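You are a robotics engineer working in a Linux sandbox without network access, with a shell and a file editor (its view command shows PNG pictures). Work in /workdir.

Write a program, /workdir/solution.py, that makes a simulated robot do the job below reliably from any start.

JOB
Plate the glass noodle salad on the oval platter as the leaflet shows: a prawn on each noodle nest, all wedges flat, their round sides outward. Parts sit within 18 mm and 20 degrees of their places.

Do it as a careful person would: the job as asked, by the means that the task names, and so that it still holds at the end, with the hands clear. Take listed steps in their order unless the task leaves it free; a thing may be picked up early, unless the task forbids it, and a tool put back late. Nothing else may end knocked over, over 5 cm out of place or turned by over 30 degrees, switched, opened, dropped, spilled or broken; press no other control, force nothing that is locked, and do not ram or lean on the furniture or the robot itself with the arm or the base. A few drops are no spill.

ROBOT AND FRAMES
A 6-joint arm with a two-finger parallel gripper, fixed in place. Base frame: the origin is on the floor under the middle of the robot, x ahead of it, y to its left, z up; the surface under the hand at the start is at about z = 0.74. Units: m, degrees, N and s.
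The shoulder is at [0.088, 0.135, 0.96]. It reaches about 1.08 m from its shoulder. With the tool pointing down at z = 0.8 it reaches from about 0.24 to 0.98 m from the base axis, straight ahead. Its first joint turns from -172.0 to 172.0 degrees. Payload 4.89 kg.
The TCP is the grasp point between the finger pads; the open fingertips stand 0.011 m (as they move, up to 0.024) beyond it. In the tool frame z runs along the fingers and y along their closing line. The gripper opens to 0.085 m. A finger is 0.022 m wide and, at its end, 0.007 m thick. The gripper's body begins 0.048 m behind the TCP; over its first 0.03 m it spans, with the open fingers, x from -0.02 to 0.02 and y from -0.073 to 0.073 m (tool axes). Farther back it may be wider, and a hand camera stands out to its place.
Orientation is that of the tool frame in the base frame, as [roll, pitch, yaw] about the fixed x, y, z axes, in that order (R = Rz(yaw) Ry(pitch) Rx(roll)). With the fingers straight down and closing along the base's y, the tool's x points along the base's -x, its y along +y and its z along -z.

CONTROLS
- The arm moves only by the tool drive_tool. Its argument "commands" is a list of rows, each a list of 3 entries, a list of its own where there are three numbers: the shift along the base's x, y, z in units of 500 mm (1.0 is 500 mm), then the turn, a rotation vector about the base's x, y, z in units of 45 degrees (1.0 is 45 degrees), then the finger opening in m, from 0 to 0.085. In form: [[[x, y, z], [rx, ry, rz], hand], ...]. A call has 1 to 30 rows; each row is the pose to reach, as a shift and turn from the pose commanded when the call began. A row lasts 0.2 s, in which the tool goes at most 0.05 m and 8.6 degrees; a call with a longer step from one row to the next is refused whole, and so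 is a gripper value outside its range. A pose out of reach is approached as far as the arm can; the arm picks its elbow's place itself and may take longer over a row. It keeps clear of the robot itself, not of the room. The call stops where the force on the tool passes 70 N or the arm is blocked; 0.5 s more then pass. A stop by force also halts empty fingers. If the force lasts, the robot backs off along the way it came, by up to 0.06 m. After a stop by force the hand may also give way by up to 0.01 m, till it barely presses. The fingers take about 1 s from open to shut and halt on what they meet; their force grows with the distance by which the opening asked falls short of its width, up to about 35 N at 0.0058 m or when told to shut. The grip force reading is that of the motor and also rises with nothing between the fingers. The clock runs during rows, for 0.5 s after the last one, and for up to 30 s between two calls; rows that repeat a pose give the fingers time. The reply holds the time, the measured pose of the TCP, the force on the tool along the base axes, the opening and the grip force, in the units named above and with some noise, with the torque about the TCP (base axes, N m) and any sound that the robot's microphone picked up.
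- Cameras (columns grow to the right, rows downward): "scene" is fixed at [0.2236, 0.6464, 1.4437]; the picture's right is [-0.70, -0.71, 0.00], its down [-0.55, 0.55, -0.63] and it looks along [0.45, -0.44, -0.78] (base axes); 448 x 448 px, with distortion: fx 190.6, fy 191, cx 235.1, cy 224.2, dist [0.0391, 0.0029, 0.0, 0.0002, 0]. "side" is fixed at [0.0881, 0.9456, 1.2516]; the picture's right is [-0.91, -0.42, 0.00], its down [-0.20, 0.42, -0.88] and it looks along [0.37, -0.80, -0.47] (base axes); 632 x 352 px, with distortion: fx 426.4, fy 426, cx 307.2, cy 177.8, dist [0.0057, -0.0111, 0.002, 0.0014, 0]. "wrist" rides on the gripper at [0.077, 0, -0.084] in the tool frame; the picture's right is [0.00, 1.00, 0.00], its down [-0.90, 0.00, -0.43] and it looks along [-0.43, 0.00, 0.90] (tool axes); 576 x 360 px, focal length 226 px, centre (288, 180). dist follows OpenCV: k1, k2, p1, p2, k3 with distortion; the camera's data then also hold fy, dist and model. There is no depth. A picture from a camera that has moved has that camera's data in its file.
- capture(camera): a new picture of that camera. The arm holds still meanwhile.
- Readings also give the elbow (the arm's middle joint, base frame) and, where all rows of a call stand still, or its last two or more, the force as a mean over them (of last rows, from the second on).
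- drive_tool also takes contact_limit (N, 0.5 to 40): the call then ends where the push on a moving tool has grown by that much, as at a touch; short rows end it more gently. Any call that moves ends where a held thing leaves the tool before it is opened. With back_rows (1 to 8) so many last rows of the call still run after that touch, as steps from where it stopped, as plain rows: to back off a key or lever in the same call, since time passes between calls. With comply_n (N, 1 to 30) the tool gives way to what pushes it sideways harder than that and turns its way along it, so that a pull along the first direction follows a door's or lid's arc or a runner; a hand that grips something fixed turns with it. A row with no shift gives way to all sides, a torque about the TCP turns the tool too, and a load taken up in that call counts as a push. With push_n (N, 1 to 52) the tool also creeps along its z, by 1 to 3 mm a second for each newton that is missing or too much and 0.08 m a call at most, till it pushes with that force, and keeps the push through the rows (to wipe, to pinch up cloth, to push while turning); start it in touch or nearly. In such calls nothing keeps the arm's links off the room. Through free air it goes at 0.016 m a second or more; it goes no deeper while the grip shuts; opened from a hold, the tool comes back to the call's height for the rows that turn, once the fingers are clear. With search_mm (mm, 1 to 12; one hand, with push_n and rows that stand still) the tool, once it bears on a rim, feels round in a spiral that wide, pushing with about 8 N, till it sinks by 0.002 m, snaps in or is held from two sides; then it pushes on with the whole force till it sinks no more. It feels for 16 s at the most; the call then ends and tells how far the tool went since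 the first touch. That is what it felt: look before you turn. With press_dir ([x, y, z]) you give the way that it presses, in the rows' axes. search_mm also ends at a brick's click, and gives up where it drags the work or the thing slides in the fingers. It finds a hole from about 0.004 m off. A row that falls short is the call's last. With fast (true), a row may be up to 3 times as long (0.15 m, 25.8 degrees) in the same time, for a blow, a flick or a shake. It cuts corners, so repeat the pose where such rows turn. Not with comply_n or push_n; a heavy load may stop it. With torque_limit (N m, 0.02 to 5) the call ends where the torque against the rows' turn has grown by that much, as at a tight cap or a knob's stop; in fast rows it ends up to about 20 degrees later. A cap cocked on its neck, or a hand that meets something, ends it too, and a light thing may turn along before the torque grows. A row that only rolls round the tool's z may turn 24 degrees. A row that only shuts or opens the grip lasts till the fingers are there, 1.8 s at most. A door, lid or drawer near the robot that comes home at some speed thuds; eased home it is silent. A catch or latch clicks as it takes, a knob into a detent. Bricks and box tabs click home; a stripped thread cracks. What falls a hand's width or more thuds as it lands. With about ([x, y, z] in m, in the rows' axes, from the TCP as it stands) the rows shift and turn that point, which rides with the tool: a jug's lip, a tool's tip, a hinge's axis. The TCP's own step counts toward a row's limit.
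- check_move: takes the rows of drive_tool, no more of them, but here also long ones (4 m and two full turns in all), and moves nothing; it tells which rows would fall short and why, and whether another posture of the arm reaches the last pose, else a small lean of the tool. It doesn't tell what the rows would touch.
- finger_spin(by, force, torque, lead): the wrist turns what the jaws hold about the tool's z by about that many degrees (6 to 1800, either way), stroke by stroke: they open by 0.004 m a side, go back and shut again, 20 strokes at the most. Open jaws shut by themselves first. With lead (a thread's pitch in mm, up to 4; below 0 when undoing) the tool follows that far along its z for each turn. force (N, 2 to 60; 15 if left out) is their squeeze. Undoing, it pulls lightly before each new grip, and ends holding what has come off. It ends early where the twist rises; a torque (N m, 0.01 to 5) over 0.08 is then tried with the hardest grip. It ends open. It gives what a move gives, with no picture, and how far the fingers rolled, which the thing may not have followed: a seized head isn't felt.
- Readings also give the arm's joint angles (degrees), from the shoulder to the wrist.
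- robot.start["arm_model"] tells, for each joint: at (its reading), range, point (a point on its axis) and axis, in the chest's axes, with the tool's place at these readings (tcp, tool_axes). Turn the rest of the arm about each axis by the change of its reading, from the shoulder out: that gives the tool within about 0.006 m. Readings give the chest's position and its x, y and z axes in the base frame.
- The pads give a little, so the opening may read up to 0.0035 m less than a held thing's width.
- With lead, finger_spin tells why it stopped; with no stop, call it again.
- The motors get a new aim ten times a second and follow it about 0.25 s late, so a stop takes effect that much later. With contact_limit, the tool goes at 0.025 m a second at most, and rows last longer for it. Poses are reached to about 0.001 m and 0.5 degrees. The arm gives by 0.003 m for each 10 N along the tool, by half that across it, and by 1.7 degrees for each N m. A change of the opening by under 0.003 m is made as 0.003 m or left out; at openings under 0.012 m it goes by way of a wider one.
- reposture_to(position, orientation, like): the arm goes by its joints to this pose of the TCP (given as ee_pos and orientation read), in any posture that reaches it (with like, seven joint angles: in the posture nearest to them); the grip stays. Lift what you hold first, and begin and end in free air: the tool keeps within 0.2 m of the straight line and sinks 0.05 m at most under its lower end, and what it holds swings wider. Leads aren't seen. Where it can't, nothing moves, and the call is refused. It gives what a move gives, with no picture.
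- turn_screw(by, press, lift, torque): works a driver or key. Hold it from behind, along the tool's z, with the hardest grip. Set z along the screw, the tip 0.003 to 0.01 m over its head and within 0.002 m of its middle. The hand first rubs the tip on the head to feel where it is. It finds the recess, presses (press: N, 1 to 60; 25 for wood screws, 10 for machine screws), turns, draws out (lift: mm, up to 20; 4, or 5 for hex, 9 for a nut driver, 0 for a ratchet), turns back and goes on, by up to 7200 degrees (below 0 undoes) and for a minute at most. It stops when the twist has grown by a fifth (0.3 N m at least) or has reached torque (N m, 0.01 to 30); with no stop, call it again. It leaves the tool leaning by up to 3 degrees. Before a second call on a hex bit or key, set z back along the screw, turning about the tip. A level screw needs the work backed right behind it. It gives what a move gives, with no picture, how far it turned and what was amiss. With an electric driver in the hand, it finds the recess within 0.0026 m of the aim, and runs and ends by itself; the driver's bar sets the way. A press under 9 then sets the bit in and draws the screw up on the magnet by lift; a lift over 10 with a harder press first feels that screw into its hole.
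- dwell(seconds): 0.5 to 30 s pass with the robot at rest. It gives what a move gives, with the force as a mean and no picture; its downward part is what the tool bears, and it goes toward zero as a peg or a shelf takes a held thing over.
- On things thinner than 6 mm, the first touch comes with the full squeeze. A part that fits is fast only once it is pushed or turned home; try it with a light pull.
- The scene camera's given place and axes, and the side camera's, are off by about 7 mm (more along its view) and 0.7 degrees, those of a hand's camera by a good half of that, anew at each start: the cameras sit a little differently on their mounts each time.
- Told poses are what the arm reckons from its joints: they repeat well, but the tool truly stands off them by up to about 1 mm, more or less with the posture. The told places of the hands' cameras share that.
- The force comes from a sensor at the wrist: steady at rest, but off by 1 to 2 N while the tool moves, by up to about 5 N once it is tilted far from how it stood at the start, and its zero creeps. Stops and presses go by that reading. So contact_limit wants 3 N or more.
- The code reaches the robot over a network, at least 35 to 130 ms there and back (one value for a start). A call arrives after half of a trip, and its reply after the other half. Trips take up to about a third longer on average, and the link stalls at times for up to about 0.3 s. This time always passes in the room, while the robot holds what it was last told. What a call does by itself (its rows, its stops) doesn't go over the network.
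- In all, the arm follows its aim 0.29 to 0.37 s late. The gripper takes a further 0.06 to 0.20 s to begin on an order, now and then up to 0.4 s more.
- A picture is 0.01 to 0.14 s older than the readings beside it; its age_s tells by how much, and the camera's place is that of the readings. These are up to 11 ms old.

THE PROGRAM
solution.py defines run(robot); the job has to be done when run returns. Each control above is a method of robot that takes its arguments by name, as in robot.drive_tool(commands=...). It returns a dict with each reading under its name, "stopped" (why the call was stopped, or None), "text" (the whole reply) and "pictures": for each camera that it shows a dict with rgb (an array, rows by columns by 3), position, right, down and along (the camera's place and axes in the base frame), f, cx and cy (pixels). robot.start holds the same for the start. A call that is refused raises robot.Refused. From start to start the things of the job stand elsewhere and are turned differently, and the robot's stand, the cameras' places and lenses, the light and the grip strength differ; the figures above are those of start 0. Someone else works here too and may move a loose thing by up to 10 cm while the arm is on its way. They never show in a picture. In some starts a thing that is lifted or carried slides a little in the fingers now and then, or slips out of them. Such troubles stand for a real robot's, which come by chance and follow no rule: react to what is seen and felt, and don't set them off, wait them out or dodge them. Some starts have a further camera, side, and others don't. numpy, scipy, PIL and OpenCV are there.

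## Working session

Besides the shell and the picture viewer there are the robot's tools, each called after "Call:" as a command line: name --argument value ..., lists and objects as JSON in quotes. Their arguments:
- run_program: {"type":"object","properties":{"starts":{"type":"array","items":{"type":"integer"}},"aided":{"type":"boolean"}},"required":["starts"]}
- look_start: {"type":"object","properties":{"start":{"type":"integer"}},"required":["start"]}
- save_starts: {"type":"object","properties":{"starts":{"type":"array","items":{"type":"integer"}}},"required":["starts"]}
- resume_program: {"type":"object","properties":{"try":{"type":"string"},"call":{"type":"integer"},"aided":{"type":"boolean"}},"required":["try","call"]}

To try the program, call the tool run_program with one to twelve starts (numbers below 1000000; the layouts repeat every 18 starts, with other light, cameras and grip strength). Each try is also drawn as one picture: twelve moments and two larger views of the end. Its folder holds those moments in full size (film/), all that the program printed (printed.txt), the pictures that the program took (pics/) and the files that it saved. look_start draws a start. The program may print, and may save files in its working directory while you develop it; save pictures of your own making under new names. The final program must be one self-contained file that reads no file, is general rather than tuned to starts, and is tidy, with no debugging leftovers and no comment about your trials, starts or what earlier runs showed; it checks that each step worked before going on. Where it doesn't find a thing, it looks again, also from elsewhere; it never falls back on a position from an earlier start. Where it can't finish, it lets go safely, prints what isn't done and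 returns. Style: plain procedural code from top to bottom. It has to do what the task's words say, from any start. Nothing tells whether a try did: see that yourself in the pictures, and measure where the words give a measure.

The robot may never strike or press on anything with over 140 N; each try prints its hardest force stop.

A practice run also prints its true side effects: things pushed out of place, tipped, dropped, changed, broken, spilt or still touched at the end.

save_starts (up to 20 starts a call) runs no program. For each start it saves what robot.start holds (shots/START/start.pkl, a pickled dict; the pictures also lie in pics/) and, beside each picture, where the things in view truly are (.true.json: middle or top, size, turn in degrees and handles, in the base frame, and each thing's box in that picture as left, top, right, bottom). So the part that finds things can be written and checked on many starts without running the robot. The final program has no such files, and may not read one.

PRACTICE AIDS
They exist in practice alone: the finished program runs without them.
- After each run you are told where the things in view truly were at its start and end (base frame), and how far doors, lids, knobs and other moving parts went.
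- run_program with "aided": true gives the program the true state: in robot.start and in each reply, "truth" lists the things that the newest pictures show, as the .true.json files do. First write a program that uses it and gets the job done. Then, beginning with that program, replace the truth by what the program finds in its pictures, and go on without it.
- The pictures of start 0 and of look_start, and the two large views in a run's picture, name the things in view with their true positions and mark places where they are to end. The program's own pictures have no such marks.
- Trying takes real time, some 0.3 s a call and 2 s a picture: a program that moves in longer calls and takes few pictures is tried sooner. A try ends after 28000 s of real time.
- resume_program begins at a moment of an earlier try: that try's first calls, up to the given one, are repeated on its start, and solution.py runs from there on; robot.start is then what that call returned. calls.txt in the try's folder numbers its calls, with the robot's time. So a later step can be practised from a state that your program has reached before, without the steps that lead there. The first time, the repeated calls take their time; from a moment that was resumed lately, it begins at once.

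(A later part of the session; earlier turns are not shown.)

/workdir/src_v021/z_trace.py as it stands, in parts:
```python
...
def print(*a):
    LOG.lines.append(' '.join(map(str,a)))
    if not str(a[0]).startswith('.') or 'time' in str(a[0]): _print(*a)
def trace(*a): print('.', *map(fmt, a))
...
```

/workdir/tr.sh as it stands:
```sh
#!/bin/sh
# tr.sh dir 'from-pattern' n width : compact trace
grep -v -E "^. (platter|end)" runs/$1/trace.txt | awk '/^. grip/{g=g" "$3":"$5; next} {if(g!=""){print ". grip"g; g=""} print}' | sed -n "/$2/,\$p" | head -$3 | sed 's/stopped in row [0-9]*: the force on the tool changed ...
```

```bash
cd /workdir && cat src/f_arm.py src/g_survey.py
```

```text
# ---------------------------------------------------------------- the arm and the hand

OPEN = 0.085
CRUISE = 0.066  # fingers and what they hold travel this far over the table, above the plated parts
HIGH = 0.33  # and this far above the leaflet
COMPASS = ring(1.0, 0.0, 24)[:-1]
BALL = np.r_[COMPASS[::3], unit(COMPASS[::3] - UP), -UP[None]]


def tip_of(gap):
    """How far the fingertips stand beyond the TCP."""
    return np.interp(gap, [0.0, 0.025, 0.04, 0.055, 0.07, 0.085], [0.0241, 0.0237, 0.0227, 0.0201, 0.016, 0.0109])


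def hand_points(gap):
    """Points on the fingers, the gripper's body and its camera, in the tool frame."""
    def jaws(xs, profile):
        return [[x, side * (gap / 2 + out), tip_of(gap) - back]
                for x in xs for out, back in profile for side in (-1, 1)]

    tips = jaws(np.linspace(-0.011, 0.011, 7), [(0, 0), (0.0035, 0), (0.0075, 0), (0.011, 0.002), (0.014, 0.004)])
    knuckles = jaws([-0.019, 0, 0.019], [(0.018, 0.039), (0.033, 0.045), (0.043, 0.07), (0.053, 0.095)])
    return np.r_[tips, knuckles, ring(0.02, -0.048, 4), ring(0.04, -0.085, 8), ring(0.045, -0.14, 8),
                 grid([-0.06, 0.07, 0.105], [-0.018, 0, 0.018], [-0.12, -0.096, -0.072])]


def wrist_of(world, pose):
    """The wrist's place from the shoulder, and the first joint's angle."""
    wrist = pose.p - 0.242 * pose.R[:, 2] - world.shoulder
    return wrist, heading(wrist) - np.degrees(np.arcsin(0.134 / max(np.hypot(*wrist[:2]), 0.134)))


def arm_points(world, pose):
    """Points on the wrist and the forearm, or None where the arm does not reach the pose."""
    wrist, swing = wrist_of(world, pose)
    side, along = turn(UP, swing)[:, 1], pose.R[:, 2]
    bend = wrist + 0.1 * unit(np.cross(side, along))
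    forearm_end = bend - 0.134 * side
    span = np.linalg.norm(forearm_end)
    roll = np.degrees(np.arctan2(side @ pose.R[:, 0], side @ pose.R[:, 1]))
    if not (0.157 < span < 0.808 and abs(roll) < 166 and np.hypot(*wrist[:2]) > 0.14):
        return None
    lift = np.degrees(np.arccos((0.425 ** 2 + span ** 2 - 0.392 ** 2) / (2 * 0.425 * span)))
    elbow = turn(side, -lift) @ unit(forearm_end) * 0.425
    middles = np.r_[[wrist + 0.06 * along, wrist, bend, bend - 0.067 * side], np.linspace(forearm_end, elbow, 6)]
    return (world.shoulder + middles[:, None] + 0.06 * BALL).reshape(-1, 3)


def parts_height(parts, points, margin):
    height = np.zeros(len(points))
    for part in parts:
        near = np.flatnonzero(np.abs(points[:, :2] - part.p[:2]).max(1) < 0.035 + margin)
        if len(near):
            body = posed(part, BODY[part.kind])
            over = near[(points[near] @ COMPASS.T < (body @ COMPASS.T).max(0) + margin).all(1)]
            height[over] = np.maximum(height[over], body[:, 2].max())
    return height


def headroom(world, pose, points, parts, margin=0.0015):
    """How far points on the tool stay above everything; negative where they don't, or the pose is out of reach."""
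    arm = arm_points(world, pose)
    if arm is None or (arm[:, 2] < np.maximum(furniture(world, arm, 0.02), world.table.p[2] + 0.04)).any():
        return -1.0
    points = posed(pose, points)
    floors = [support(world, points, margin), furniture(world, points, 0.012), parts_height(parts, points, margin)]
    return float((points[:, 2] - np.max(floors, axis=0)).min())


def tool_pose(world):
    R = Rotation.from_euler("xyz", world.state["orientation"], degrees=True).as_matrix()
    return make_pose(world.state["ee_pos"], R)


def yaw_and_lean(world, pose):
    """The tool's turn about the vertical, counted so that the last joint stays in its range, and its lean."""
    _, _, z, w = Rotation.from_matrix(pose.R @ DOWN).as_quat()
    swing = wrist_of(world, pose)[1]
    yaw = swing + wrap(np.degrees(2 * np.arctan2(z, w)) - swing)
    return yaw, Rotation.from_matrix(turn(UP, -yaw) @ pose.R @ DOWN).as_rotvec()


def line(world, start, goal, step=0.04, twist=7.0):
    """Poses from start to goal, at most that many metres and degrees apart."""
    (yaw0, lean0), (yaw1, lean1) = yaw_and_lean(world, start), yaw_and_lean(world, goal)
    angle = abs(yaw1 - yaw0) + np.degrees(np.linalg.norm(lean1 - lean0))
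    count = int(max(np.linalg.norm(goal.p - start.p) / step, angle / twist)) + 1
    poses = []
    for share in np.arange(1, count + 1) / count:
        lean = Rotation.from_rotvec(lean0 + share * (lean1 - lean0)).as_matrix()
        R = turn(UP, yaw0 + share * (yaw1 - yaw0)) @ lean @ DOWN
        poses.append(make_pose(start.p + share * (goal.p - start.p), R))
    return poses


def through(world, corners, step=0.04, twist=7.0):
    return [pose for a, b in zip(corners, corners[1:]) for pose in line(world, a, b, step, twist)]


def detours(world, start, goal):
    """The corners of ways that lead round the platter for a stretch, the tool turning evenly as it goes."""
    posts = at_height(posed(world.platter, oval(1.6, 12)), max(start.p[2], goal.p[2]))
    direct = line(world, start, goal, twist=3)
    for first, sense, count in grid(range(12), [1, -1], range(1, 7)):
        spots = posts[(first + sense * np.arange(count)) % 12]
        gone = np.cumsum(np.linalg.norm(np.diff(np.r_[[start.p], spots, [goal.p]], axis=0), axis=1))
        yield [make_pose(spot, direct[int(share * (len(direct) - 1))].R) for spot, share in zip(spots, gone / gone[-1])]


def fall_harm(world, points):
    """How bad it would be to lose a part over the points: by plated parts, the leaflet or the table's edge."""
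    plated = np.reshape([part.p[:2] for part in world.parts if on_platter(world, part)], (-1, 2))
    by_parts = (np.linalg.norm(points[..., None, :2] - plated, axis=-1) < 0.05).any(-1)
    at_edge = local(world.table, points)[..., 0] < world.near + 0.05
    return 8 * by_parts + 3 * (leaflet_height(world, points, 0.035) > 0) + 12 * at_edge


def burden(world, way, loaded):
    """A way's length; with a load, it counts many times where a fall would do harm."""
    corners = np.array([pose.p for pose in way])
    weights = 1 + loaded * fall_harm(world, np.linspace(corners[:-1], corners[1:], 30)).mean(0)
    return (np.linalg.norm(np.diff(corners, axis=0), axis=1) + 0.001) @ weights


def routes(world, start, goal, load):
    """The corners of the free ways between two poses in the air, the best first."""
    low, high = max(start.p[2], goal.p[2]), world.table.p[2] + HIGH
    ways = [[]] + (list(detours(world, start, goal)) if len(load) else [])
    for z in (low, max(low, high)):
        raised = [make_pose(at_height(pose.p, z), pose.R) for pose in (start, goal)]
        spots = at_height(posed(world.table, grid([-0.1, 0.0, 0.1], np.arange(-0.45, 0.5, 0.15), [0])), z)
        ways += [raised] + [[make_pose(spot, R)] for spot in spots for R in (start.R, goal.R)]
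        ways += [[make_pose(spot, start.R), make_pose(spot, goal.R)] for spot in spots]
        ways += [[raised[0], make_pose(spot, start.R), make_pose(spot, goal.R), raised[1]] for spot in spots[7:14]]
    points = np.r_[hand_points(world.gap), load]
    need = min(0.006, max(headroom(world, start, points, world.parts, 0.005), 0.0))
    for way in sorted(([start] + way + [goal] for way in ways), key=lambda way: burden(world, way, len(load) > 0)):
        if all(headroom(world, pose, points, world.parts, 0.005) >= need for pose in through(world, way, 0.025, 10)):
            yield way


def rows_to(world, poses):
    """The rows for a call that goes through poses; a turn that passes a half circle is counted on."""
    here, spin, rows = tool_pose(world), np.zeros(3), []
    for pose in poses:
        short = Rotation.from_matrix(pose.R @ here.R.T).as_rotvec(degrees=True)
        spin = min(short, short - 360 * unit(short), key=lambda option: np.linalg.norm(option - spin))
        rows.append([((pose.p - here.p) / 0.5).tolist(), (spin / 45).tolist(), float(world.gap)])
    return rows


def can_drive(world, poses):
    """Whether the arm, by the robot's own check, gets through the poses without meeting its body or a joint's end."""
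    try:
        reply = world.robot.check_move(commands=rows_to(world, poses))
    except world.robot.Refused:
        trace("check refused", len(poses))
        return False
    trace_check(reply, poses)
    return "would fall short" not in reply["text"]


def gets_to(world, pose):
    """Whether the arm can come down to a pose with a little room to spare, tried by a way well off its body."""
    def at_radius(spot, radius):
        outward = at_height(spot.p - world.shoulder, 0.0)
        return shifted(spot, radius * unit(outward) - outward)

    low = at_radius(pose, apart(pose.p, world.shoulder) - 0.015)
    above = shifted(low, CRUISE * UP)
    direct = line(world, tool_pose(world), above, 0.15, 30)
    wide = [at_radius(spot, max(apart(spot.p, world.shoulder), 0.55)) for spot in direct]
    return can_drive(world, wide + [above, low])


def drive(world, poses, **options):
    """Go through poses, one to a row; tells whether the last was reached."""
    for first in range(0, len(poses), 24):
        some = poses[first:first + 24]
        world.state = world.robot.drive_tool(commands=rows_to(world, some), **options)
        here, aim = tool_pose(world), some[-1]
        if world.state["stopped"] or np.linalg.norm(here.p - aim.p) > 0.006 or angle_between(here.R, aim.R) > 3:
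            trace("short", world.state["stopped"], world.state["ee_pos"], world.state["force"], world.state["finger_gap"], world.state["grip_force"], world.state["time"], (some[-1].p - here.p), world.state["joint angles"], [l for l in world.state["text"].split("\n") if "sound" in l or "hear" in l])
            return False
    return True


def move(world, goal, step=0.04, **options):
    return drive(world, line(world, tool_pose(world), goal, step), **options)


def travel(world, goal, load=np.zeros((0, 3)), step=0.04, twist=7.0):
    """Go to a pose in the air by a free way; load holds points on what is carried, in the tool frame."""
    for way, _ in zip(routes(world, tool_pose(world), goal, load), range(40)):
        if can_drive(world, through(world, way, 0.2, 40)):
            trace_way(world, way, load)
            return drive(world, through(world, way, step, twist))
    trace("no way", goal.p, len(load))
    return False


def set_fingers(world, *gaps):
    world.gap = gaps[-1]
    world.state = world.robot.drive_tool(commands=[[[0, 0, 0], [0, 0, 0], float(gap)] for gap in gaps])


def feel_to(world, goal):
    """Go to a pose slowly, ending at the first light touch; gives how far short of it the tool stopped."""
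    way = goal.p - tool_pose(world).p
    near = shifted(goal, -unit(way) * min(0.016, np.linalg.norm(way)))
    drive(world, line(world, tool_pose(world), near, 0.005) + line(world, near, goal, 0.002), contact_limit=4)
    return float((goal.p - tool_pose(world).p) @ unit(way))


def snap(world):
    return world.robot.capture(camera="wrist")["pictures"]["wrist"]


def look(world):
    return develop(make_view(snap(world), world.mount), world.white)


# ---------------------------------------------------------------- looking round

DIRECT = 0.03  # a look is trusted in full this far round its aim


def camera_over(point, z, yaw):
    """The upright tool pose at height z whose camera is over the point."""
    R = turn(UP, yaw) @ DOWN
    return make_pose(at_height(point - 0.077 * R[:, 0], z), R)


def find_platter(world):
    """Bring the hand over the platter and give its rough pose, or None."""
    start = world.robot.start
    level = at_height([0.3, 0.15], 0.74 + LEAF_HEIGHT)
    z = level[2] + HIGH
    guess = spot_platter([make_view(picture) for picture in start["pictures"].values()], level, 0.8, 0.02)
    here = tool_pose(world)
    move(world, make_pose(at_height(here.p, z), here.R))
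    hunches = [] if guess is None else [guess.p]
    for spot in hunches + [turn(UP, azimuth) @ [0.55, 0, level[2]] for azimuth in (25, 50, 0)]:
        move(world, camera_over(spot - 0.05 * unit(at_height(spot, 0.0)), z, heading(spot)))
        views = [make_view(snap(world))]
        rough = spot_platter(views, spot, 0.4, 0.02)
        if rough is not None:
            return spot_platter(views, rough.p, 0.04, 0.005)
    return None


def fit_views(world, pictures, platter, mount):
    """Fit the platter, the hand camera's mount and the rim's white to pictures; tells whether these agree."""
    world.platter, world.mount, agreeing = fit_leaf(pictures, platter, mount, True)
    views = [make_view(picture, world.mount) for picture in pictures]
    world.white = rim_white(views, world.platter)
    world.views = [develop(view, world.white) for view in views]
    trace("calibrated", world.platter.p, heading(world.platter.R[:, 0]), world.mount * 1e3, agreeing, world.white)
    return agreeing > 200


def calibrate(world, platter):
    """Measure the platter and the hand camera by pictures and a touch on the leaf; tells whether that worked."""
    pictures = []
    for height, yaws in ((HIGH, (0, 80, 140)), (0.15, (140, 50, -40, -140)), (HIGH, (-140, -80))):
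        for yaw in heading(platter.p) - 12 + np.array(yaws):
            move(world, camera_over(platter.p - 0.04 * turn(UP, yaw)[:, 0], platter.p[2] + height, yaw))
            pictures.append(snap(world))
    platter, mount, _ = fit_leaf(pictures, platter, np.zeros(6), True)
    set_fingers(world, 0.0)
    on_leaf = make_pose(platter.p + tip_of(0.0) * UP, turn(UP, heading(platter.p)) @ DOWN)
    move(world, shifted(on_leaf, 0.1 * UP))
    move(world, shifted(on_leaf, 0.025 * UP))
    drive(world, line(world, tool_pose(world), shifted(on_leaf, -0.02 * UP), 0.002), contact_limit=4)
    trace("touch", world.state["ee_pos"], world.state["force"], world.state["stopped"])
    if world.state["stopped"]:
        platter.p[2] = world.state["ee_pos"][2] - tip_of(0.0)
    move(world, shifted(on_leaf, 0.15 * UP))
    set_fingers(world, OPEN)
    return fit_views(world, pictures, platter, mount)


def sweep(world):
    """Pictures of the whole table from above."""
    views = []
    for row, x in enumerate((world.near + 0.07, 0.0, 0.16)):
        for y in (0.35, 0.0, -0.35)[::(-1) ** row]:
            spot = posed(world.table, [x, y, 0.0])
            yaws = heading(world.table.R[:, 0]) + np.array([0, 15, -15])
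            poses = [camera_over(spot * [pull, pull, 1], spot[2] + HIGH, yaw)
                     for pull in (1, 0.92, 0.84) for yaw in yaws]
            pose = next((pose for pose in poses if headroom(world, pose, hand_points(OPEN), []) > 0.01), None)
            if pose is not None and travel(world, pose):
                views.append(look(world))
    return views


def is_missing(world, kind):
    return sum(part.kind == kind for part in world.parts) < sum(step[0] == kind for step in RECIPE)


def take_stock(world, views):
    """Replace what is known of the parts that lie about by the surest that the views show; gives the rest."""
    found = find_parts(world, views, world.table.p, 0.7)
    world.parts = [part for part in world.parts if on_platter(world, part) or not is_upright(part)]
    others = []
    for part in found:
        if not any(clashes(part, other) for other in world.parts):
            (world.parts if is_missing(world, part.kind) else others).append(part)
    trace_parts("stock", world.parts)
    return others


def survey(world):
    """Find the platter, map the table and find the parts; tells whether that worked."""
    for _ in range(3):
        platter = find_platter(world)
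        if platter is not None and calibrate(world, platter):
            break
    else:
        return False
    map_table(world)
    map_leaflet(world)
    fit_views(world, [view.picture for view in world.views + sweep(world)], world.platter, world.mount)
    map_table(world)
    map_leaflet(world)
    map_boards_and_cloth(world)
    if world.platter.R[:, 1] @ world.table.R[:, 0] < 0:
        world.platter.R = turn(UP, 180) @ world.platter.R
    take_stock(world, world.views)
    return True


def on_platter(world, part):
    return oval_size(local(world.platter, part.p)) < 1.05


def viewpoints(world, point, standoff, liked):
    """Pairs of tool poses from which the point is seen straight down and from the side, the handiest first."""
    options = []
    for yaw, pitch, extra in grid(np.arange(0, 360, 20), [0, 15, -15, 30, -30], [0.0, 0.05, 0.16]):
        R = turn(UP, heading(-liked[:, 0]) + yaw) @ turn([0, 1, 0], pitch) @ DOWN
        options.append((abs(wrap(yaw)) / 60 + abs(pitch) / 10 + 60 * extra, R, standoff + extra))
    for _, R, distance in sorted(options, key=lambda option: option[0]):
        offsets = [0.04 + 0.3 * distance, 0, distance + 0.01], [0, 0, distance]
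        pair = [aloft(world, make_pose(point - R @ offset, R), hand_points(OPEN)) for offset in offsets]
        if all(headroom(world, pose, hand_points(OPEN), world.parts, 0.005) > 0.008 for pose in pair):
            yield pair


def aloft(world, pose, points):
    """The pose, raised as far as the points on the tool need to be at travelling height."""
    return shifted(pose, max(world.table.p[2] + CRUISE - posed(pose, points)[:, 2].min(), 0.0) * UP)


def find_tumbled(world, views, point, radius, found, sought):
    """Tumbled parts: those known at the point that are not found for sure, and a missing one of the sought kind."""
    clear = [part for part in found if part.sure > SURE]
    doubts = [(part.kind, part.p) for part in world.parts
              if apart(part.p, point) < DIRECT and not is_covered(part, clear)
              and not any(other.kind == part.kind and apart(other.p, part.p) < DIRECT for other in clear)]
    if sought and all(any(clashes(part, old) for old in world.parts) for part in clear if part.kind == sought):
        for level in world.table.p[2] + np.array([0.005, 0.02, 0.04]):
            for spot in spots_for(world, views, sought, point, radius, level):
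                explained = any(apart(spot, part.p) < 0.012 and spot[2] < part.p[2] + 0.03 for part in clear)
                if not explained and all(kind != sought or apart(spot, other) > 0.008 for kind, other in doubts):
                    doubts.append((sought, spot))
    tumbled = []
    for kind, spot in doubts:
        if all(in_sight(world, view, spot) for view in views):
            others = [part for part in clear + world.parts if part.kind != kind or apart(part.p, spot) > 0.02]
            tumbled.append(identify_tumbled(world, views, kind, spot, others))
    return [part for part in surest(tumbled)
            if all(other.sure < min(SURE, part.sure - 0.3) for other in found if clashes(part, other))]


def update_parts(world, views, point, radius, sought):
    """Bring what is known of the parts round a point up to date; gives the doubtful sightings of the sought kind.

    A part has to show in the newest view, and only one that should lie right at the point is struck off if it doesn't.
    """
    def in_view(part, rule):
        return apart(part.p, point) < radius and rule(in_sight(world, view, part.p) for view in views)

    def is_gone(part):
        glimpsed = part.sure > 1 and any(other.kind == part.kind and apart(other.p, part.p) < 0.004 for other in found)
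        return apart(part.p, point) < DIRECT and in_view(part, all) and not (glimpsed or is_covered(part, found))

    found = find_parts(world, views, point, radius, [part for part in world.parts if in_view(part, all)])
    found = surest(found + find_tumbled(world, views, point, radius, found, sought))
    found = [part for part in found if not in_view(part, all) or shape_fit(views[-1:], part.kind, part) > 0.5]
    trace_look(world, point, views, found)
    world.parts = [part for part in world.parts if not is_gone(part)]
    for part in found:
        rivals = [other for other in world.parts if clashes(part, other)]
        trusted = part.sure > SURE or apart(part.p, point) < DIRECT
        better = trusted and in_view(part, all) and not is_covered(part, found)
        if part.sure > 1 and in_view(part, any) and (better or not rivals):
            world.parts = [other for other in world.parts if not clashes(part, other)] + [part]
    return [part for part in found if part.kind == sought and not any(clashes(part, other) for other in world.parts)]


def inspect(world, point, standoff=0.065, liked=None, sought=None):
    """Look at a point from two places and update the parts round it; gives doubtful ones of the sought kind."""
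    if world.gap != OPEN:
        set_fingers(world, OPEN)
    pairs = viewpoints(world, point, standoff, tool_pose(world).R if liked is None else liked)
    for pair, _ in zip(pairs, range(6)):
        views = [look(world) for pose in pair if travel(world, pose)]
        if len(views) == 2:
            return update_parts(world, views, point, 0.02 + 0.8 * standoff, sought)
    return []


def hunt(world, kind, points, standoff, liked=None):
    """Look at one point after another, and closely at doubtful sightings, while a part of that kind is missing."""
    for point in points:
        for hint in inspect(world, point, standoff, liked, kind)[:2] if is_missing(world, kind) else ():
            if is_missing(world, kind):
                inspect(world, hint.p, sought=kind)


def follow_platter(world):
    """Check in a new picture where the platter is; tells whether it has moved, and with it what lies on it."""
    old, picture = world.platter, snap(world)
    new, _, agreeing = fit_leaf([picture], old, world.mount, False)
    trace("platter", (new.p - old.p) * 1e3, angle_between(new.R, old.R), agreeing)
    rough = spot_platter([make_view(picture, world.mount)], old.p, 0.13, 0.007) if agreeing < 25 else None
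    if rough is not None:
        rough.R = rough.R if rough.R[:, 0] @ old.R[:, 0] > 0 else turn(UP, 180) @ rough.R
        new, _, agreeing = fit_leaf([picture], rough, world.mount, False)
    if agreeing < 25 or (apart(new.p, old.p) < 0.004 and angle_between(new.R, old.R) < 2.5):
        return False
    for part in [part for part in world.parts if on_platter(world, part)]:
        vars(part).update(vars(carried_along(part, old, new)))
    world.platter = new
    return True
```

```bash
cd /workdir && ls runs | tail -12; ./tr.sh 023_start139 "step ('nest', 0.0" 110 220
```

```text
020_start137
020_start139
020_start140
020_start142
021_start142
022_start142
023_start137
023_start139
023_start142
023_start150
023_start155
023_start159
. step ('nest', 0.0, 0.0, 0) 1 133.9
. look2 nest[544, -246, 763] y0 t0 s1.77
. plan nest c1.7 width 0.0520 entry 0.0650 lean 0 rel [-0.0, 0.0, 0.0126] goal [0.5082, 0.1165, 0.7596] 
. down None [0.4786, 0.0085, 0.18] [-1.3, 0.2, -0.3]
. grip 0.0512:[0.1] 0.0508:[0.0] 0.0504:[0.7] 0.05:[1.4]
. held nest None f1.6 []
. way [[363, 29, 85], [0, 0, 86]]
. held nest None f1.4 []
. way [[40, 48, 86], [0, 0, 86]]
. held nest None f1.3 []
. short TOUCH [0.4598, 0.1561, 0.7926] [0.1, -0.2, -1.1] 0.0505 1.4 174.8 [0.0001, -0.0004, -0.0202] [3.2, 14.6, 0.0, 134.4, 148.7, 90.1, 47.7] []
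. placed [-0.1444, 0.4309, 20.2] TOUCH [0.1, -0.2, -1.1] 1.4
. look3 nest[460, 154, 759] y0 t0 s1.26 | onion[526, 170, 753] y-109 t0 s0.73
. step ('nest', 0.058, 0.0, 0) 1 181.1
. look4 nest[604, -351, 753] y0 t0 s1.68
. plan nest c1.7 width 0.0518 entry 0.0648 lean 0 rel [-0.0, 0.0, 0.0127] goal [0.4603, 0.0977, 0.7596] 
. down None [0.2809, 0.189, -0.2543] [0.2, 0.5, -0.2]
. grip 0.051:[0.1] 0.0506:[0.1] 0.0502:[0.9]
. held nest None f0.8 []
. way [[507, 141, 86], [58, 0, 85]]
. held nest None f0.7 []
. placed [-0.0334, -0.1704, -0.3] None [-0.2, 0.1, -0.3] 0.5
. look5 nest[460, 97, 759] y0 t0 s1.45 | nest[459, 153, 759] y0 t0 s1.61
. step ('prawn', 0.058, 0.0, 80) 1 226.3
. look6 prawn[264, -8, 747] y149 t0 s1.24
. plan prawn c6.4 width 0.0397 entry 0.0527 lean 24 rel [-0.0059, 0.0021, 0.0203] goal [0.46, 0.0971, 0.7791] 
. down None [-0.1283, -0.104, 0.5725] [0.4, 1.5, -0.3]
. grip 0.0397:[0.1] 0.0393:[0.1] 0.0389:[0.0] 0.0385:[0.1] 0.0381:[0.0] 0.0377:[0.1] 0.0373:[0.7] 0.0369:[0.9]
. held prawn None f1.2 []
. way [[167, -193, 87], [39, -52, 88], [55, -6, 88]]
. held prawn None f1.7 []
. placed [0.3851, -0.4981, -0.8467] None [-0.8, -1.7, 0.3] 1.6
. look7 prawn[458, 97, 779] y-10 t0 s1.73 | nest[458, 155, 759] y0 t0 s1.87
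. step ('prawn', 0.0, 0.0, 40) 1 298.1
. look8 prawn[434, -210, 757] y-90 t0 s1.74 | lime[464, -285, 757] y-107 t0 s1.76
. plan prawn c2.1 width 0.0398 entry 0.0528 lean 0 rel [-0.0005, 0.0006, 0.0178] goal [0.46, 0.1547, 0.7791] 
. down None [0.0677, -0.522, 0.7846] [0.2, 0.2, -0.2]
. grip 0.0398:[0.1] 0.0394:[0.1] 0.039:[0.0] 0.0386:[0.1] 0.0382:[0.6] 0.0378:[1.4]
. held prawn None f1.4 []
. way [[365, -28, 86], [80, -139, 86], [0, 0, 86]]
. held prawn None f0.8 []
. placed [0.4128, -0.7309, 0.4533] None [-0.2, 0.1, 0.1] 1.4
. look9 prawn[459, 155, 779] y-49 t0 s1.78 | lime[485, 128, 753] y-151 t0 s0.78 | nest[509, 174, 759] y0 t0 s1.76 | prawn[459, 97, 779] y-10 t0 s1.87
. step ('prawn', -0.058, 0.0, 0) 1 356.1
. look10 prawn[503, -359, 747] y-57 t0 s1.52
. plan prawn c2.5 width 0.0397 entry 0.0527 lean 0 rel [-0.0009, 0.0008, 0.0178] goal [0.4605, 0.2138, 0.7791] 
. down None [-0.0752, -0.307, 0.5826] [0.3, 0.1, -0.1]
. grip 0.0397:[0.1] 0.0393:[0.1] 0.0389:[0.0] 0.0385:[0.0] 0.0381:[0.0] 0.0377:[0.1] 0.0373:[0.1] 0.0369:[0.8]
. held prawn None f0.5 []
. way [[514, 39, 85], [0, -142, 85], [-59, 2, 85]]
. held prawn None f0.8 []
. placed [-0.0913, -0.143, 0.4533] None [-0.1, 0.2, -0.3] 1.0
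. look11 prawn[460, 214, 753] y-86 t0 s1.66 | prawn[454, 201, 779] y-82 t0 s0.81 | prawn[465, 156, 753] y-49 t0 s0.75 | prawn[460, 155, 779] y-50 t0 s1.70 | nest[510, 174, 759] y0 t0 s1.65
. look12 prawn[460, 214, 753] y-86 t0 s1.50 | prawn[459, 155, 779] y-52 t0 s1.61 | nest[509, 174, 759] y0 t0 s1.90
. step ('onion', -0.078, 0.056, 0) 1 443.9
. look13 onion[478, 470, 757] y-107 t0 s1.75 | onion[402, 470, 757] y-90 t0 s1.56
. plan onion c1.3 width 0.0210 entry 0.0340 lean 0 rel [0.0005, -0.0001, 0.0198] goal [0.5154, 0.234, 0.7531] 
. down None [-0.4227, -0.403, -0.364] [0.2, -0.2, -0.6]
. grip 0.0206:[0.1] 0.0202:[0.0] 0.0198:[1.7]
. held onion None f1.7 []
. way [[-313, 19, 86], [-77, 56, 86]]
. held onion None f1.7 []
. placed [-0.0725, 0.4801, -0.1] None [0.2, 0.1, -0.8] 0.9
. look14 onion[515, 235, 753] y-89 t0 s1.33 | nest[510, 175, 759] y0 t0 s1.80 | prawn[460, 214, 753] y-89 t0 s1.44
. step ('onion', -0.026, 0.06, 0) 1 491.8
. look15 nest[510, 173, 759] y0 t0 s1.57 | onion[515, 234, 753] y-90 t0 s1.09 | prawn[460, 154, 779] y-54 t0 s1.63 | prawn[459, 214, 753] y-89 t0 s1.50
. look16 nest[509, 175, 759] y0 t0 s1.50 | prawn[460, 155, 779] y-50 t0 s1.86 | onion[514, 235, 753] y-90 t0 s1.59 | prawn[459, 214, 753] y-88 t0 s1.54
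. plan nest c2.4 width 0.0520 entry 0.0650 lean 0 rel [-0.0, -0.0, 0.0191] goal [0.5424, 0.4265, 0.7636] STAGE
. down None [-0.1767, 0.4407, -0.12] [0.4, -0.1, -0.1]
. grip 0.0512:[0.7] 0.0508:[0.9]
. held nest None f0.6 []
. way [[-20, 49, 92], [0, 142, 92], [-270, 84, 92]]
. held nest None f0.4 []
. placed [0.309, -0.0861, 0.0] None [0.0, -0.2, -0.3] 1.1
. look17 nest[542, 426, 763] y0 t0 s1.76 | tomato[477, 380, 757] y-73 t0 s2.03
. step ('onion', -0.026, 0.06, 0) 2 532.2
. look18 onion[401, 470, 757] y-90 t0 s1.71 | tomato[394, 394, 757] y-98 t0 s1.93
. plan onion c1.3 width 0.0210 entry 0.0340 lean 0 rel [0.0005, -0.0001, 0.0198] goal [0.5198, 0.1821, 0.7531] 
. down None [0.2767, -0.4861, 0.436] [0.3, -0.3, 0.0]
. grip 0.0206:[0.0] 0.0202:[1.4]
. held onion None f1.7 []
. way [[-313, -57, 86], [-80, 139, 87], [0, 142, 87], [-25, 60, 87]]
. held onion None f1.9 []
. placed [0.8789, 0.7521, 0.2] None [0.7, -0.5, -0.5] 1.3
. look19 onion[520, 184, 753] y-88 t0 s1.40 | onion[514, 234, 753] y-90 t0 s1.16 | prawn[459, 154, 779] y-54 t0 s1.65 | prawn[460, 214, 753] y-91 t0 s1.52
. step ('onion', 0.026, 0.06, 0) 1 573.5
. look20 onion[258, 385, 747] y0 t0 s1.66
. plan onion c1.3 width 0.0210 entry 0.0340 lean 0 rel [0.0005, -0.0001, 0.0198] goal [0.5201, 0.1301, 0.7531] 
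. down None [0.2392, 0.0568, 0.236] [0.2, -0.5, -0.1]
. grip 0.0206:[0.2] 0.0202:[0.1] 0.0198:[1.6]
. held onion None f1.8 []
. way [[-231, -200, 86], [-227, 0, 86], [-187, 108, 86], [-80, 139, 86], [0, 142, 86], [27, 60, 86]]
. held onion None f1.8 []
. placed [0.5301, -0.2491, -0.4] None [0.6, -0.4, -0.2] 1.7
. look21 onion[520, 130, 753] y-87 t0 s1.39 | onion[520, 182, 753] y-90 t0 s0.98 | prawn[459, 155, 779] y-48 t0 s1.64 | prawn[444, 165, 753] y44 t0 s0.75
. step ('onion', 0.078, 0.056, 0) 1 622.7
. look22 onion[297, 507, 757] y86 t0 s1.71
. plan onion c1.3 width 0.0210 entry 0.0340 lean 0 rel [0.0005, -0.0001, 0.0198] goal [0.5165, 0.078, 0.7531] 
. down None [-0.1746, 0.22, 0.436] [0.3, -0.4, -0.3]
. grip 0.0206:[0.0] 0.0202:[0.7] 0.0198:[2.0]
. held onion None f2.3 []
. way [[-352, -161, 87], [-80, 139, 87], [0, 142, 87], [80, 139, 87], [79, 56, 87]]
. held onion None f1.8 []
. placed [0.0813, 0.0766, 0.3] None [-0.1, 0.0, -0.3] 2.1
. look23 onion[516, 78, 753] y-90 t0 s1.36 | onion[520, 128, 753] y-92 t0 s1.41 | nest[462, 99, 759] y0 t0 s0.84
. step ('tomato', -0.078, -0.056, 180) 1 671.9
. look24 tomato[319, 286, 747] y-63 t0 s1.69
. plan tomato c1.3 width 0.0250 entry 0.0380 lean 0 rel [0.0005, -0.0001, 0.0197] goal [0.4034, 0.2333, 0.7531] 
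. down None [-0.0586, -0.4373, 0.3] [0.3, 0.3, 0.1]
. grip 0.0246:[0.1] 0.0242:[0.0] 0.0238:[1.2]
```

```bash
cd /workdir && for d in runs/*; do if [ -f $d/trace.txt ]; then python3 - "$d" <<'E'
import sys,re
d=sys.argv[1]
step=None
for l in open(d+'/trace.txt'):
    if l.startswith('. step'): step=l.strip()
    if l.startswith('. platter'):
        m=re.findall(r'-?\d+\.?\d*(?:e-?\d+)?',l)
        v=[float(x) for x in m]
        if len(v)>=5 and (abs(v[0])>4 or abs(v[1])>4 or v[-1]<25):
            print(d,step,l.strip()[:100])
E
fi; done; ls runs/023_start139
```

```text
runs/014_start22 . step ('lime', 0.118, 0.022, -90) 1 2225.1 . platter [-0.1074, -0.3301, 0.0] 0.411 23
runs/014_start32 . step ('lime', 0.118, 0.022, -90) 1 745.4 . platter [-0.0834, 0.2993, 0.0] 0.2443 24
runs/014_start34 . step ('bowl', -0.115, 0.0, 0) 1 907.9 . platter [-0.541, 0.3428, 0.0] 0.1207 21
runs/023_start139 . step ('nest', 0.0, 0.0, 0) 1 133.9 . platter [-50.6231, 39.3005, 0.0] 14.7782 11
runs/023_start142 . step ('bowl', -0.115, 0.0, 0) 1 923.1 . platter [-0.0068, 0.1199, 0.0] 0.1806 20
calls.txt
film
film.png
log.pkl
pics
printed.txt
solution.py
trace.txt
```

```bash
cd /workdir && cat src/d_room.py src/z_trace.py; cat chk.py
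```

```text
# ---------------------------------------------------------------- the platter and the room

def best_match(evidence, wanted, unwanted, places, yaws):
    """The place and yaw at which there is most evidence at the wanted points and least at the unwanted ones."""
    best = make_pose(places[0], np.eye(3), score=-np.inf)
    for R in turn(UP, yaws):
        plus, minus = (evidence(places[:, None] + points @ R.T).mean(1) for points in (wanted, unwanted))
        which = np.argmax(plus - minus)
        if plus[which] - minus[which] > best.score:
            best = make_pose(places[which], R, score=float(plus[which] - minus[which]))
    return best


def spot_platter(views, middle, span, step):
    """The platter's rough pose, by its green leaf in a rim that is not green; None if no view shows it."""
    greens = []
    for view in views:
        colour = log_colour(view.picture["rgb"])
        greens.append(within(colour[..., 1], -9, -0.16, 0.1) * within(colour[..., 2], 0.3, 9, 0.15))

    def green(points):
        return np.max([sample(mask, project(view, points)) for view, mask in zip(views, greens)], axis=0)

    steps = np.arange(-span, span, step)
    found = best_match(green, np.r_[oval(0.92, 32), oval(0.6, 12)], oval(1.12, 32),
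                       middle + at_height(grid(steps, steps), 0.0), np.arange(0, 180, step * 600))
    return found if found.score > 0.3 else None


def leaf_edge(view, platter, reach):
    """Where a view shows the leaf's edge: points of the platter, and the pixels and normals found for them."""
    edge = oval(1.0)
    pixels = project(view, posed(platter, edge))
    step = unit(np.roll(pixels, -1, 0) - np.roll(pixels, 1, 0))
    normals = step[:, ::-1] * [-1, 1]
    offsets = np.arange(-reach - 2, reach + 2.1, 0.5)
    strips = sample(view.picture["rgb"].astype(np.float32), pixels[:, None] + offsets[:, None] * normals[:, None])
    rise = strips[:, 4:, 2] - strips[:, :-4, 2]
    rows, peak = np.arange(len(edge)), np.clip(rise.argmax(1), 2, rise.shape[1] - 3)
    around = np.maximum(rise[rows[:, None], peak[:, None] + np.arange(-2, 3)] - rise[rows, peak][:, None] / 2, 0)
    shift = offsets[peak + 2] + 0.5 * around @ np.arange(-2, 3) / (around.sum(1) + 1e-6)
    inner, outer = strips[:, 0], strips[:, -1]
    good = ((rise[rows, peak] > 0.3 * outer[:, 2]) & (outer[:, 2] > 1.5 * inner[:, 2]) & (strips.min((1, 2)) > 2)
            & (inner[:, 1] > 1.15 * inner[:, 0]) & (inner[:, 1] > 1.3 * inner[:, 2]))
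    return edge[good], (pixels + shift[:, None] * normals)[good], normals[good]


def fit_leaf(pictures, platter, mount, fit_mount):
    """Fit the platter's pose, and with fit_mount also the hand camera's mount, to the leaf's edge.

    Gives the pose, the mount and the number of edge points that agree with them.
    """
    def unpack(x):
        pose = make_pose(platter.p + [x[0], x[1], 0.0], turn(UP, x[2]) @ platter.R)
        return pose, mount + x[3:] if fit_mount else mount

    def misfit(x, edges):
        pose, offset = unpack(x)
        gaps = [((project(make_view(picture, offset), posed(pose, edge)) - pixels) * normals).sum(1)
                for picture, (edge, pixels, normals) in zip(pictures, edges)]
        return np.concatenate(gaps + [x[:3] * [1, 1, 0.01]] + 10 * [offset / np.repeat([0.03, 0.05], 3)])

    x = np.zeros(9 if fit_mount else 3)
    for reach in (12, 6, 3):
        pose, offset = unpack(x)
        edges = [leaf_edge(make_view(picture, offset), pose, reach) for picture in pictures]
        fit = least_squares(misfit, x, args=(edges,), loss="cauchy", f_scale=reach / 6, x_scale="jac")
        x = fit.x
    return *unpack(x), int((np.abs(fit.fun[:-63]) < 1.5).sum())


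def rim_white(views, platter):
    """The colour of the platter's white rim, by which the other colours are judged."""
    points = posed(platter, oval(1.09) + 0.005 * UP)
    rgb = np.concatenate([sample(view.picture["rgb"], project(view, points)) for view in views])
    rgb = rgb[rgb.min(1) > 60]
    unclipped = rgb[rgb.max(1) < 250]
    return np.median(log_colour(unclipped if len(unclipped) > 30 else rgb), axis=0)


def woodiness(colour):
    hue, strength = hue_of(colour)
    return within(hue, 45, 80, 8) * within(strength, 0.26, 0.7, 0.08) * within(colour[..., 0], -1.4, 9, 0.2)


def map_table(world):
    """The table's frame (x away from the robot, from the platter) and its near, far, right and left ends."""
    steps = np.arange(-0.9, 0.9, 0.004)
    middle = at_height(world.platter.p, world.platter.p[2] - LEAF_HEIGHT)
    points = sheet(make_pose(middle, np.eye(3)), steps, steps)
    colour, distance = mosaic(world.views, points, colour_at)
    wood = morph((woodiness(colour) > 0.5) & (distance < 0.85), cv2.MORPH_OPEN, 7) > 0
    labels, _ = ndimage.label(ndimage.binary_dilation(wood, iterations=10))
    wood &= labels == np.argmax(np.bincount(labels[wood]))
    border = (wood & ~ndimage.binary_erosion(wood) & ndimage.binary_erosion(distance < 0.85, iterations=3))

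    def straightness(yaw):
        spots = (points[border] - middle) @ turn(UP, yaw)
        return sum((np.histogram(spots[:, axis], np.arange(-1.3, 1.3, 0.006))[0] ** 2).sum() for axis in (0, 1))

    world.table = make_pose(middle, turn(UP, max(heading(middle) + np.arange(-45, 45, 0.5), key=straightness)))
    spots = local(world.table, points[wood])
    world.near, world.far = np.percentile(spots[:, 0], [0.2, 99.8])
    world.right, world.left = np.percentile(spots[:, 1], [0.1, 99.9])


def map_leaflet(world):
    """The pose of the leaflet's foot (x to its back), found as a long pale edge on the wood behind the platter."""
    def wood(points):
        return mosaic(world.views, points, lambda view, pixels: woodiness(colour_at(view, pixels)))[0][..., 0]

    xs, ys = np.arange(-0.1, 0.7, 0.004), np.arange(-0.7, 0.7, 0.004)
    points = sheet(world.table, xs, ys)
    raster = np.where(oval_size(local(world.platter, points)) < RIM + 0.05, 1, wood(points)).astype(np.float32)

    def paper(spots):
        return 1 - sample(raster, (local(world.table, spots)[..., 1::-1] - [ys[0], xs[0]]) / 0.004)

    half, height = LEAFLET[0] / 2, LEAFLET[1]
    inside = at_height(grid([0.005, 0.015, 0.04], np.linspace(-half + 0.01, half - 0.01, 15)), 0.0)
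    outside = at_height(np.r_[grid([-0.005, -0.015], np.linspace(-half, half, 15)),
                              grid([0.0, 0.01, 0.02], [-half - 0.025, -half - 0.01, half + 0.01, half + 0.025])], 0.0)
    places = posed(world.table, at_height(grid(np.arange(0.1, 0.45, 0.005), np.arange(-0.3, 0.3, 0.008)), 0.0))
    foot = best_match(paper, inside, outside, places, heading(world.table.R[:, 0]) + np.arange(-30, 31, 2.0))
    slope = height * turn([0, 1, 0], LEAFLET_LEAN) @ UP
    corners = np.array([[0, half, 0] + slope / 2, [0, half, 0], [0, -half, 0], [0, -half, 0] + slope / 2])
    model = np.concatenate([curve(np.linspace(a, b, 20)) for a, b in zip(corners, corners[1:])])
    views = [view for view in world.views if sample(view.free, project(view, posed(foot, inside))).mean() > 0.5]
    spread = [0.005, 0.005, 0, 0, 0, 1.5]
    world.leaflet = refine(views or world.views, model, foot, spread) if foot.score > 0.4 else None


def fit_board(world, points):
    """A board's pose and half sizes, from points that lie on it."""
    middle, size, yaw = cv2.minAreaRect(np.float32(points[:, :2] * 1000))
    pose = make_pose(at_height(np.array(middle) / 1000, points[0, 2]), turn(UP, yaw))
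    half = np.array(size) / 2000
    views = sorted(world.views, key=lambda view: np.linalg.norm(view.at - pose.p))[:6]
    shares = np.linspace(-0.9, 0.9, 25)

    def side_scores(axis, sign, reaches, R):
        points = np.zeros((len(shares), 3))
        points[:, 1 - axis] = shares * half[1 - axis]
        places = pose.p + np.outer(sign * reaches, R[:, axis])
        return outline_score(views, curve(points), places, np.tile(R, (len(places), 1, 1)))

    steps = np.arange(-0.010, 0.0101, 0.0005)
    options = []
    for R in turn(UP, np.arange(-3, 3.1, 0.3)) @ pose.R:
        scores = np.array([[side_scores(axis, sign, half[axis] + steps, R) for sign in (-1, 1)] for axis in (0, 1)])
        options.append((scores.max(-1).sum(), R, half[:, None] + steps[scores.argmax(-1)]))
    _, R, reaches = max(options, key=lambda fit: fit[0])
    return make_pose(pose.p + R[:, :2] @ (reaches[:, 1] - reaches[:, 0]) / 2, R, half=reaches.mean(1))


def map_boards_and_cloth(world):
    """The boards are large grey patches on the table, the cloth is a patch of blue checks."""
    xs, ys = np.arange(world.near, world.far, 0.002), np.arange(world.right + 0.02, world.left, 0.002)
    points = sheet(world.table, xs, ys) + BOARD_HEIGHT * UP
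    colour, distance = mosaic(world.views, points, colour_at)
    off_platter = oval_size(local(world.platter, points)) > RIM + 0.05
    blue = morph((colour[..., 2] < -0.22) & off_platter, cv2.MORPH_OPEN, 3)
    cloth = morph(morph(blue, cv2.MORPH_CLOSE, 25), cv2.MORPH_OPEN, 11)
    world.cloth = make_pose(points[0, 0], world.table.R, mask=morph(cloth, cv2.MORPH_DILATE, 9))
    grey = (colour[..., 1:].sum(-1) < 0.2) & (colour[..., 0] > -1.4) & (distance < 0.85) & off_platter
    grey &= (world.cloth.mask == 0) & (leaflet_height(world, points, 0.03) == 0)
    labels, count = ndimage.label(morph(ndimage.binary_fill_holes(grey), cv2.MORPH_OPEN, 17))
    world.boards = []
    for label in range(1, count + 1):
        patch = points[labels == label]
        if len(patch) * 0.002 ** 2 > 0.025 and local(world.table, patch.mean(0))[0] < 0.2:
            world.boards.append(fit_board(world, patch))


def leaflet_height(world, points, margin):
    """How high the leaflet and its stand rise over the table under the points."""
    if world.leaflet is None:
        return np.zeros(points.shape[:-1])
    spots = local(world.leaflet, points)
    lean = np.radians(LEAFLET_LEAN)
    depth = LEAFLET[1] * np.sin(lean)
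    under = (np.abs(spots[..., 1]) < LEAFLET[0] / 2 + margin) & (spots[..., 0] < 2 * depth + margin)
    return under * np.clip((spots[..., 0] + margin) / np.tan(lean), 0, LEAFLET[1] * np.cos(lean) + margin)


def support(world, points, margin=0.0):
    """The height of the table, a board or the platter under the points."""
    height = np.zeros(points.shape[:-1])
    for board in world.boards:
        height[(np.abs(local(board, points)[..., :2]) < board.half + margin).all(-1)] = BOARD_HEIGHT
    size = oval_size(local(world.platter, points))
    dish = np.interp(size, [1.03, RIM - 0.05], [LEAF_HEIGHT, RIM_HEIGHT])
    return world.table.p[2] + np.where(size < RIM + 0.01 + margin / LEAF[1], dish, height)


def furniture(world, points, margin):
    """The height of what is to be given a wide berth: the leaflet, the cloth and whatever lies past the table."""
    spots = local(world.table, points)
    outside = (spots[..., 0] > world.far) | (spots[..., 1] < world.right + margin) | (spots[..., 1] > world.left)
    height = np.maximum(leaflet_height(world, points, margin), 2.0 * outside)
    if world.cloth is not None:
        cells = local(world.cloth, points)[..., 1::-1] / 0.002
        height = np.maximum(height, 0.04 * (sample(world.cloth.mask, cells) > 0.5))
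    return np.where(height > 0, world.table.p[2] + height, 0.0)


def in_sight(world, view, point, radius=0.024):
    """Whether a view shows all of a thing at that point."""
    rays = np.linspace(point + 0.02 * UP, view.at, 25)
    return (sample(view.free, project(view, point + ring(radius, 0.0, 8))).min() > 0.99
            and (leaflet_height(world, rays, 0.01) < rays[:, 2] - world.table.p[2]).all())




import pickle, time
LOG = SimpleNamespace(looks=[], held=[], t0=time.time())
def fmt(a):
    if isinstance(a, (np.ndarray, list)) and len(a) and not isinstance(a[0], str): return str(np.round(np.asarray(a, float), 4).tolist())
    return str(round(float(a), 4)) if isinstance(a, (float, np.floating)) else str(a)
LOG.lines=[]
_print=print
def print(*a):
    LOG.lines.append(' '.join(map(str,a)))
    if not str(a[0]).startswith('.') or 'time' in str(a[0]): _print(*a)
def trace(*a): print('.', *map(fmt, a))
def show(q):
    t = ''
    T = [t for t in LOG.world.state.get('truth') or [] if q.kind in t['name'] and apart(np.array(t['centre']), q.p) < .02]
    if T: t = f" err{np.round((q.p - T[0]['centre']) * 1e3).astype(int).tolist()},{wrap(heading(q.R[:, 0]) - T[0]['yaw']) * (q.kind not in ROUND):.0f},t{T[0]['tilt']}"
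    return f"{q.kind}{np.round(q.p * 1e3).astype(int).tolist()} y{heading(q.R[:, 0]):.0f} t{tilt_of(q.R):.0f}{'F' if q.R[2, 2] < -.5 else ''} s{q.sure:.2f}{t}"
def trace_parts(name, parts): print('.', name, ' | '.join(map(show, parts)))
def trace_look(world, point, views, found):
    LOG.looks.append((point, [v.picture for v in views], world.state.get('truth'), world.platter))
    trace_parts(f'look{len(LOG.looks) - 1}', sorted(found, key=lambda q: apart(q.p, point))[:7])
def trace_plan(part, plan):
    if plan is None: return print('. no plan')
    print(f". plan {part.kind} cost {plan.cost:.1f} width {plan.grasp.width:.4f} entry {plan.entry_gap:.4f} snug {plan.snug} lean {tilt_of(plan.pick.R):.0f} rel {fmt(plan.grasp.p)} goal {fmt(plan.goal.p)} {'' if on_platter(LOG.world, plan.goal) else 'STAGE'}")
def trace_held(world, plan, score):
    tool = tool_pose(world); frame = carried_along(make_pose(0 * UP, np.eye(3)), plan.grasp, tool)
    T = [t for t in world.state.get('truth') or [] if plan.part.kind in t['name'] and np.linalg.norm(np.array(t['centre']) - frame.p) < .03]
    true = T and f"true {fmt(np.round((T[0]['centre'] - frame.p) @ tool.R * 1e3, 1))} y{wrap(T[0]['yaw'] - heading(frame.R[:, 0])):.0f} t{T[0]['tilt']}"
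    print(f". held {plan.part.kind} {score and round(score, 2)} f{world.state['grip_force']} {true}")
def trace_check(reply, poses):
    if 'would fall short' in reply['text']: print('. check', len(poses), fmt(poses[-1].p), round(tilt_of(poses[-1].R)), reply['text'][17:150])
def trace_way(world, way, load):
    if len(load): print('. way', [np.round(local(world.platter, q.p) * 1e3).astype(int).tolist() for q in way])
def trace_start(world): LOG.world = world
def trace_world(world):
    LOG.survey = dict({k: v for k, v in vars(world).items() if k not in ('robot', 'views')}, pictures=[v.picture for v in world.views])
    LOG.survey = pickle.loads(pickle.dumps(LOG.survey))
    print('. table', fmt([heading(world.table.R[:, 0]), world.near, world.far, world.right, world.left]), 'boards', [fmt(b.half * 2) for b in world.boards], 'leaflet', world.leaflet and fmt(world.leaflet.p))
def trace_end(world):
    for step in RECIPE:
        pl = place_of(world, step)
        for q in world.parts:
            if q.kind == step[0] and apart(q.p, pl.p) < .025: print('. end', step, np.round(local(world.platter, q.p)[:2] * 1e3, 1), round(wrap(heading(q.R[:, 0]) - heading(pl.R[:, 0]))) * (q.kind not in ROUND), round(tilt_of(q.R)), round(q.sure, 2), world.tries[step])
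    print('. time', world.state['time'], 'real', round(time.time() - LOG.t0))
_run = run
def run(robot):
    try: _run(robot)
    finally: open('trace.txt','w').write('\n'.join(LOG.lines)+'\n'); pickle.dump(dict(survey=getattr(LOG, 'survey', None), looks=LOG.looks, held=LOG.held), open('log.pkl', 'wb'))
# summary of traced runs: python chk.py 023
import sys,glob,re
for d in sorted(glob.glob(f'runs/{sys.argv[1]}_*')):
    try: T=open(d+'/trace.txt').read().split('\n')
    except FileNotFoundError: print(d,'no trace'); continue
    c=lambda p: sum(bool(re.search(p,l)) for l in T)
    st=[l for l in T if l.startswith('. stock')]
    print(d[5:],'stock',st and st[0].count('|')+1,'min',st and min(re.findall(r' s(\d\.\d+)',st[0])),'| check',c('^. check'),'noway',c('^. no way'),'short',c('^. short'),'left',c('left the tool'),'DROP',c('DROP'),'stage',c('STAGE'),'drag',c('^. drag'),'search',c('^Looking'),'notup',c('did not come'),'notthere',c('did not get'),'moved',c('seemed'),'NOT DONE',c('^Not done'),[l for l in T if l.startswith('. time')])
```

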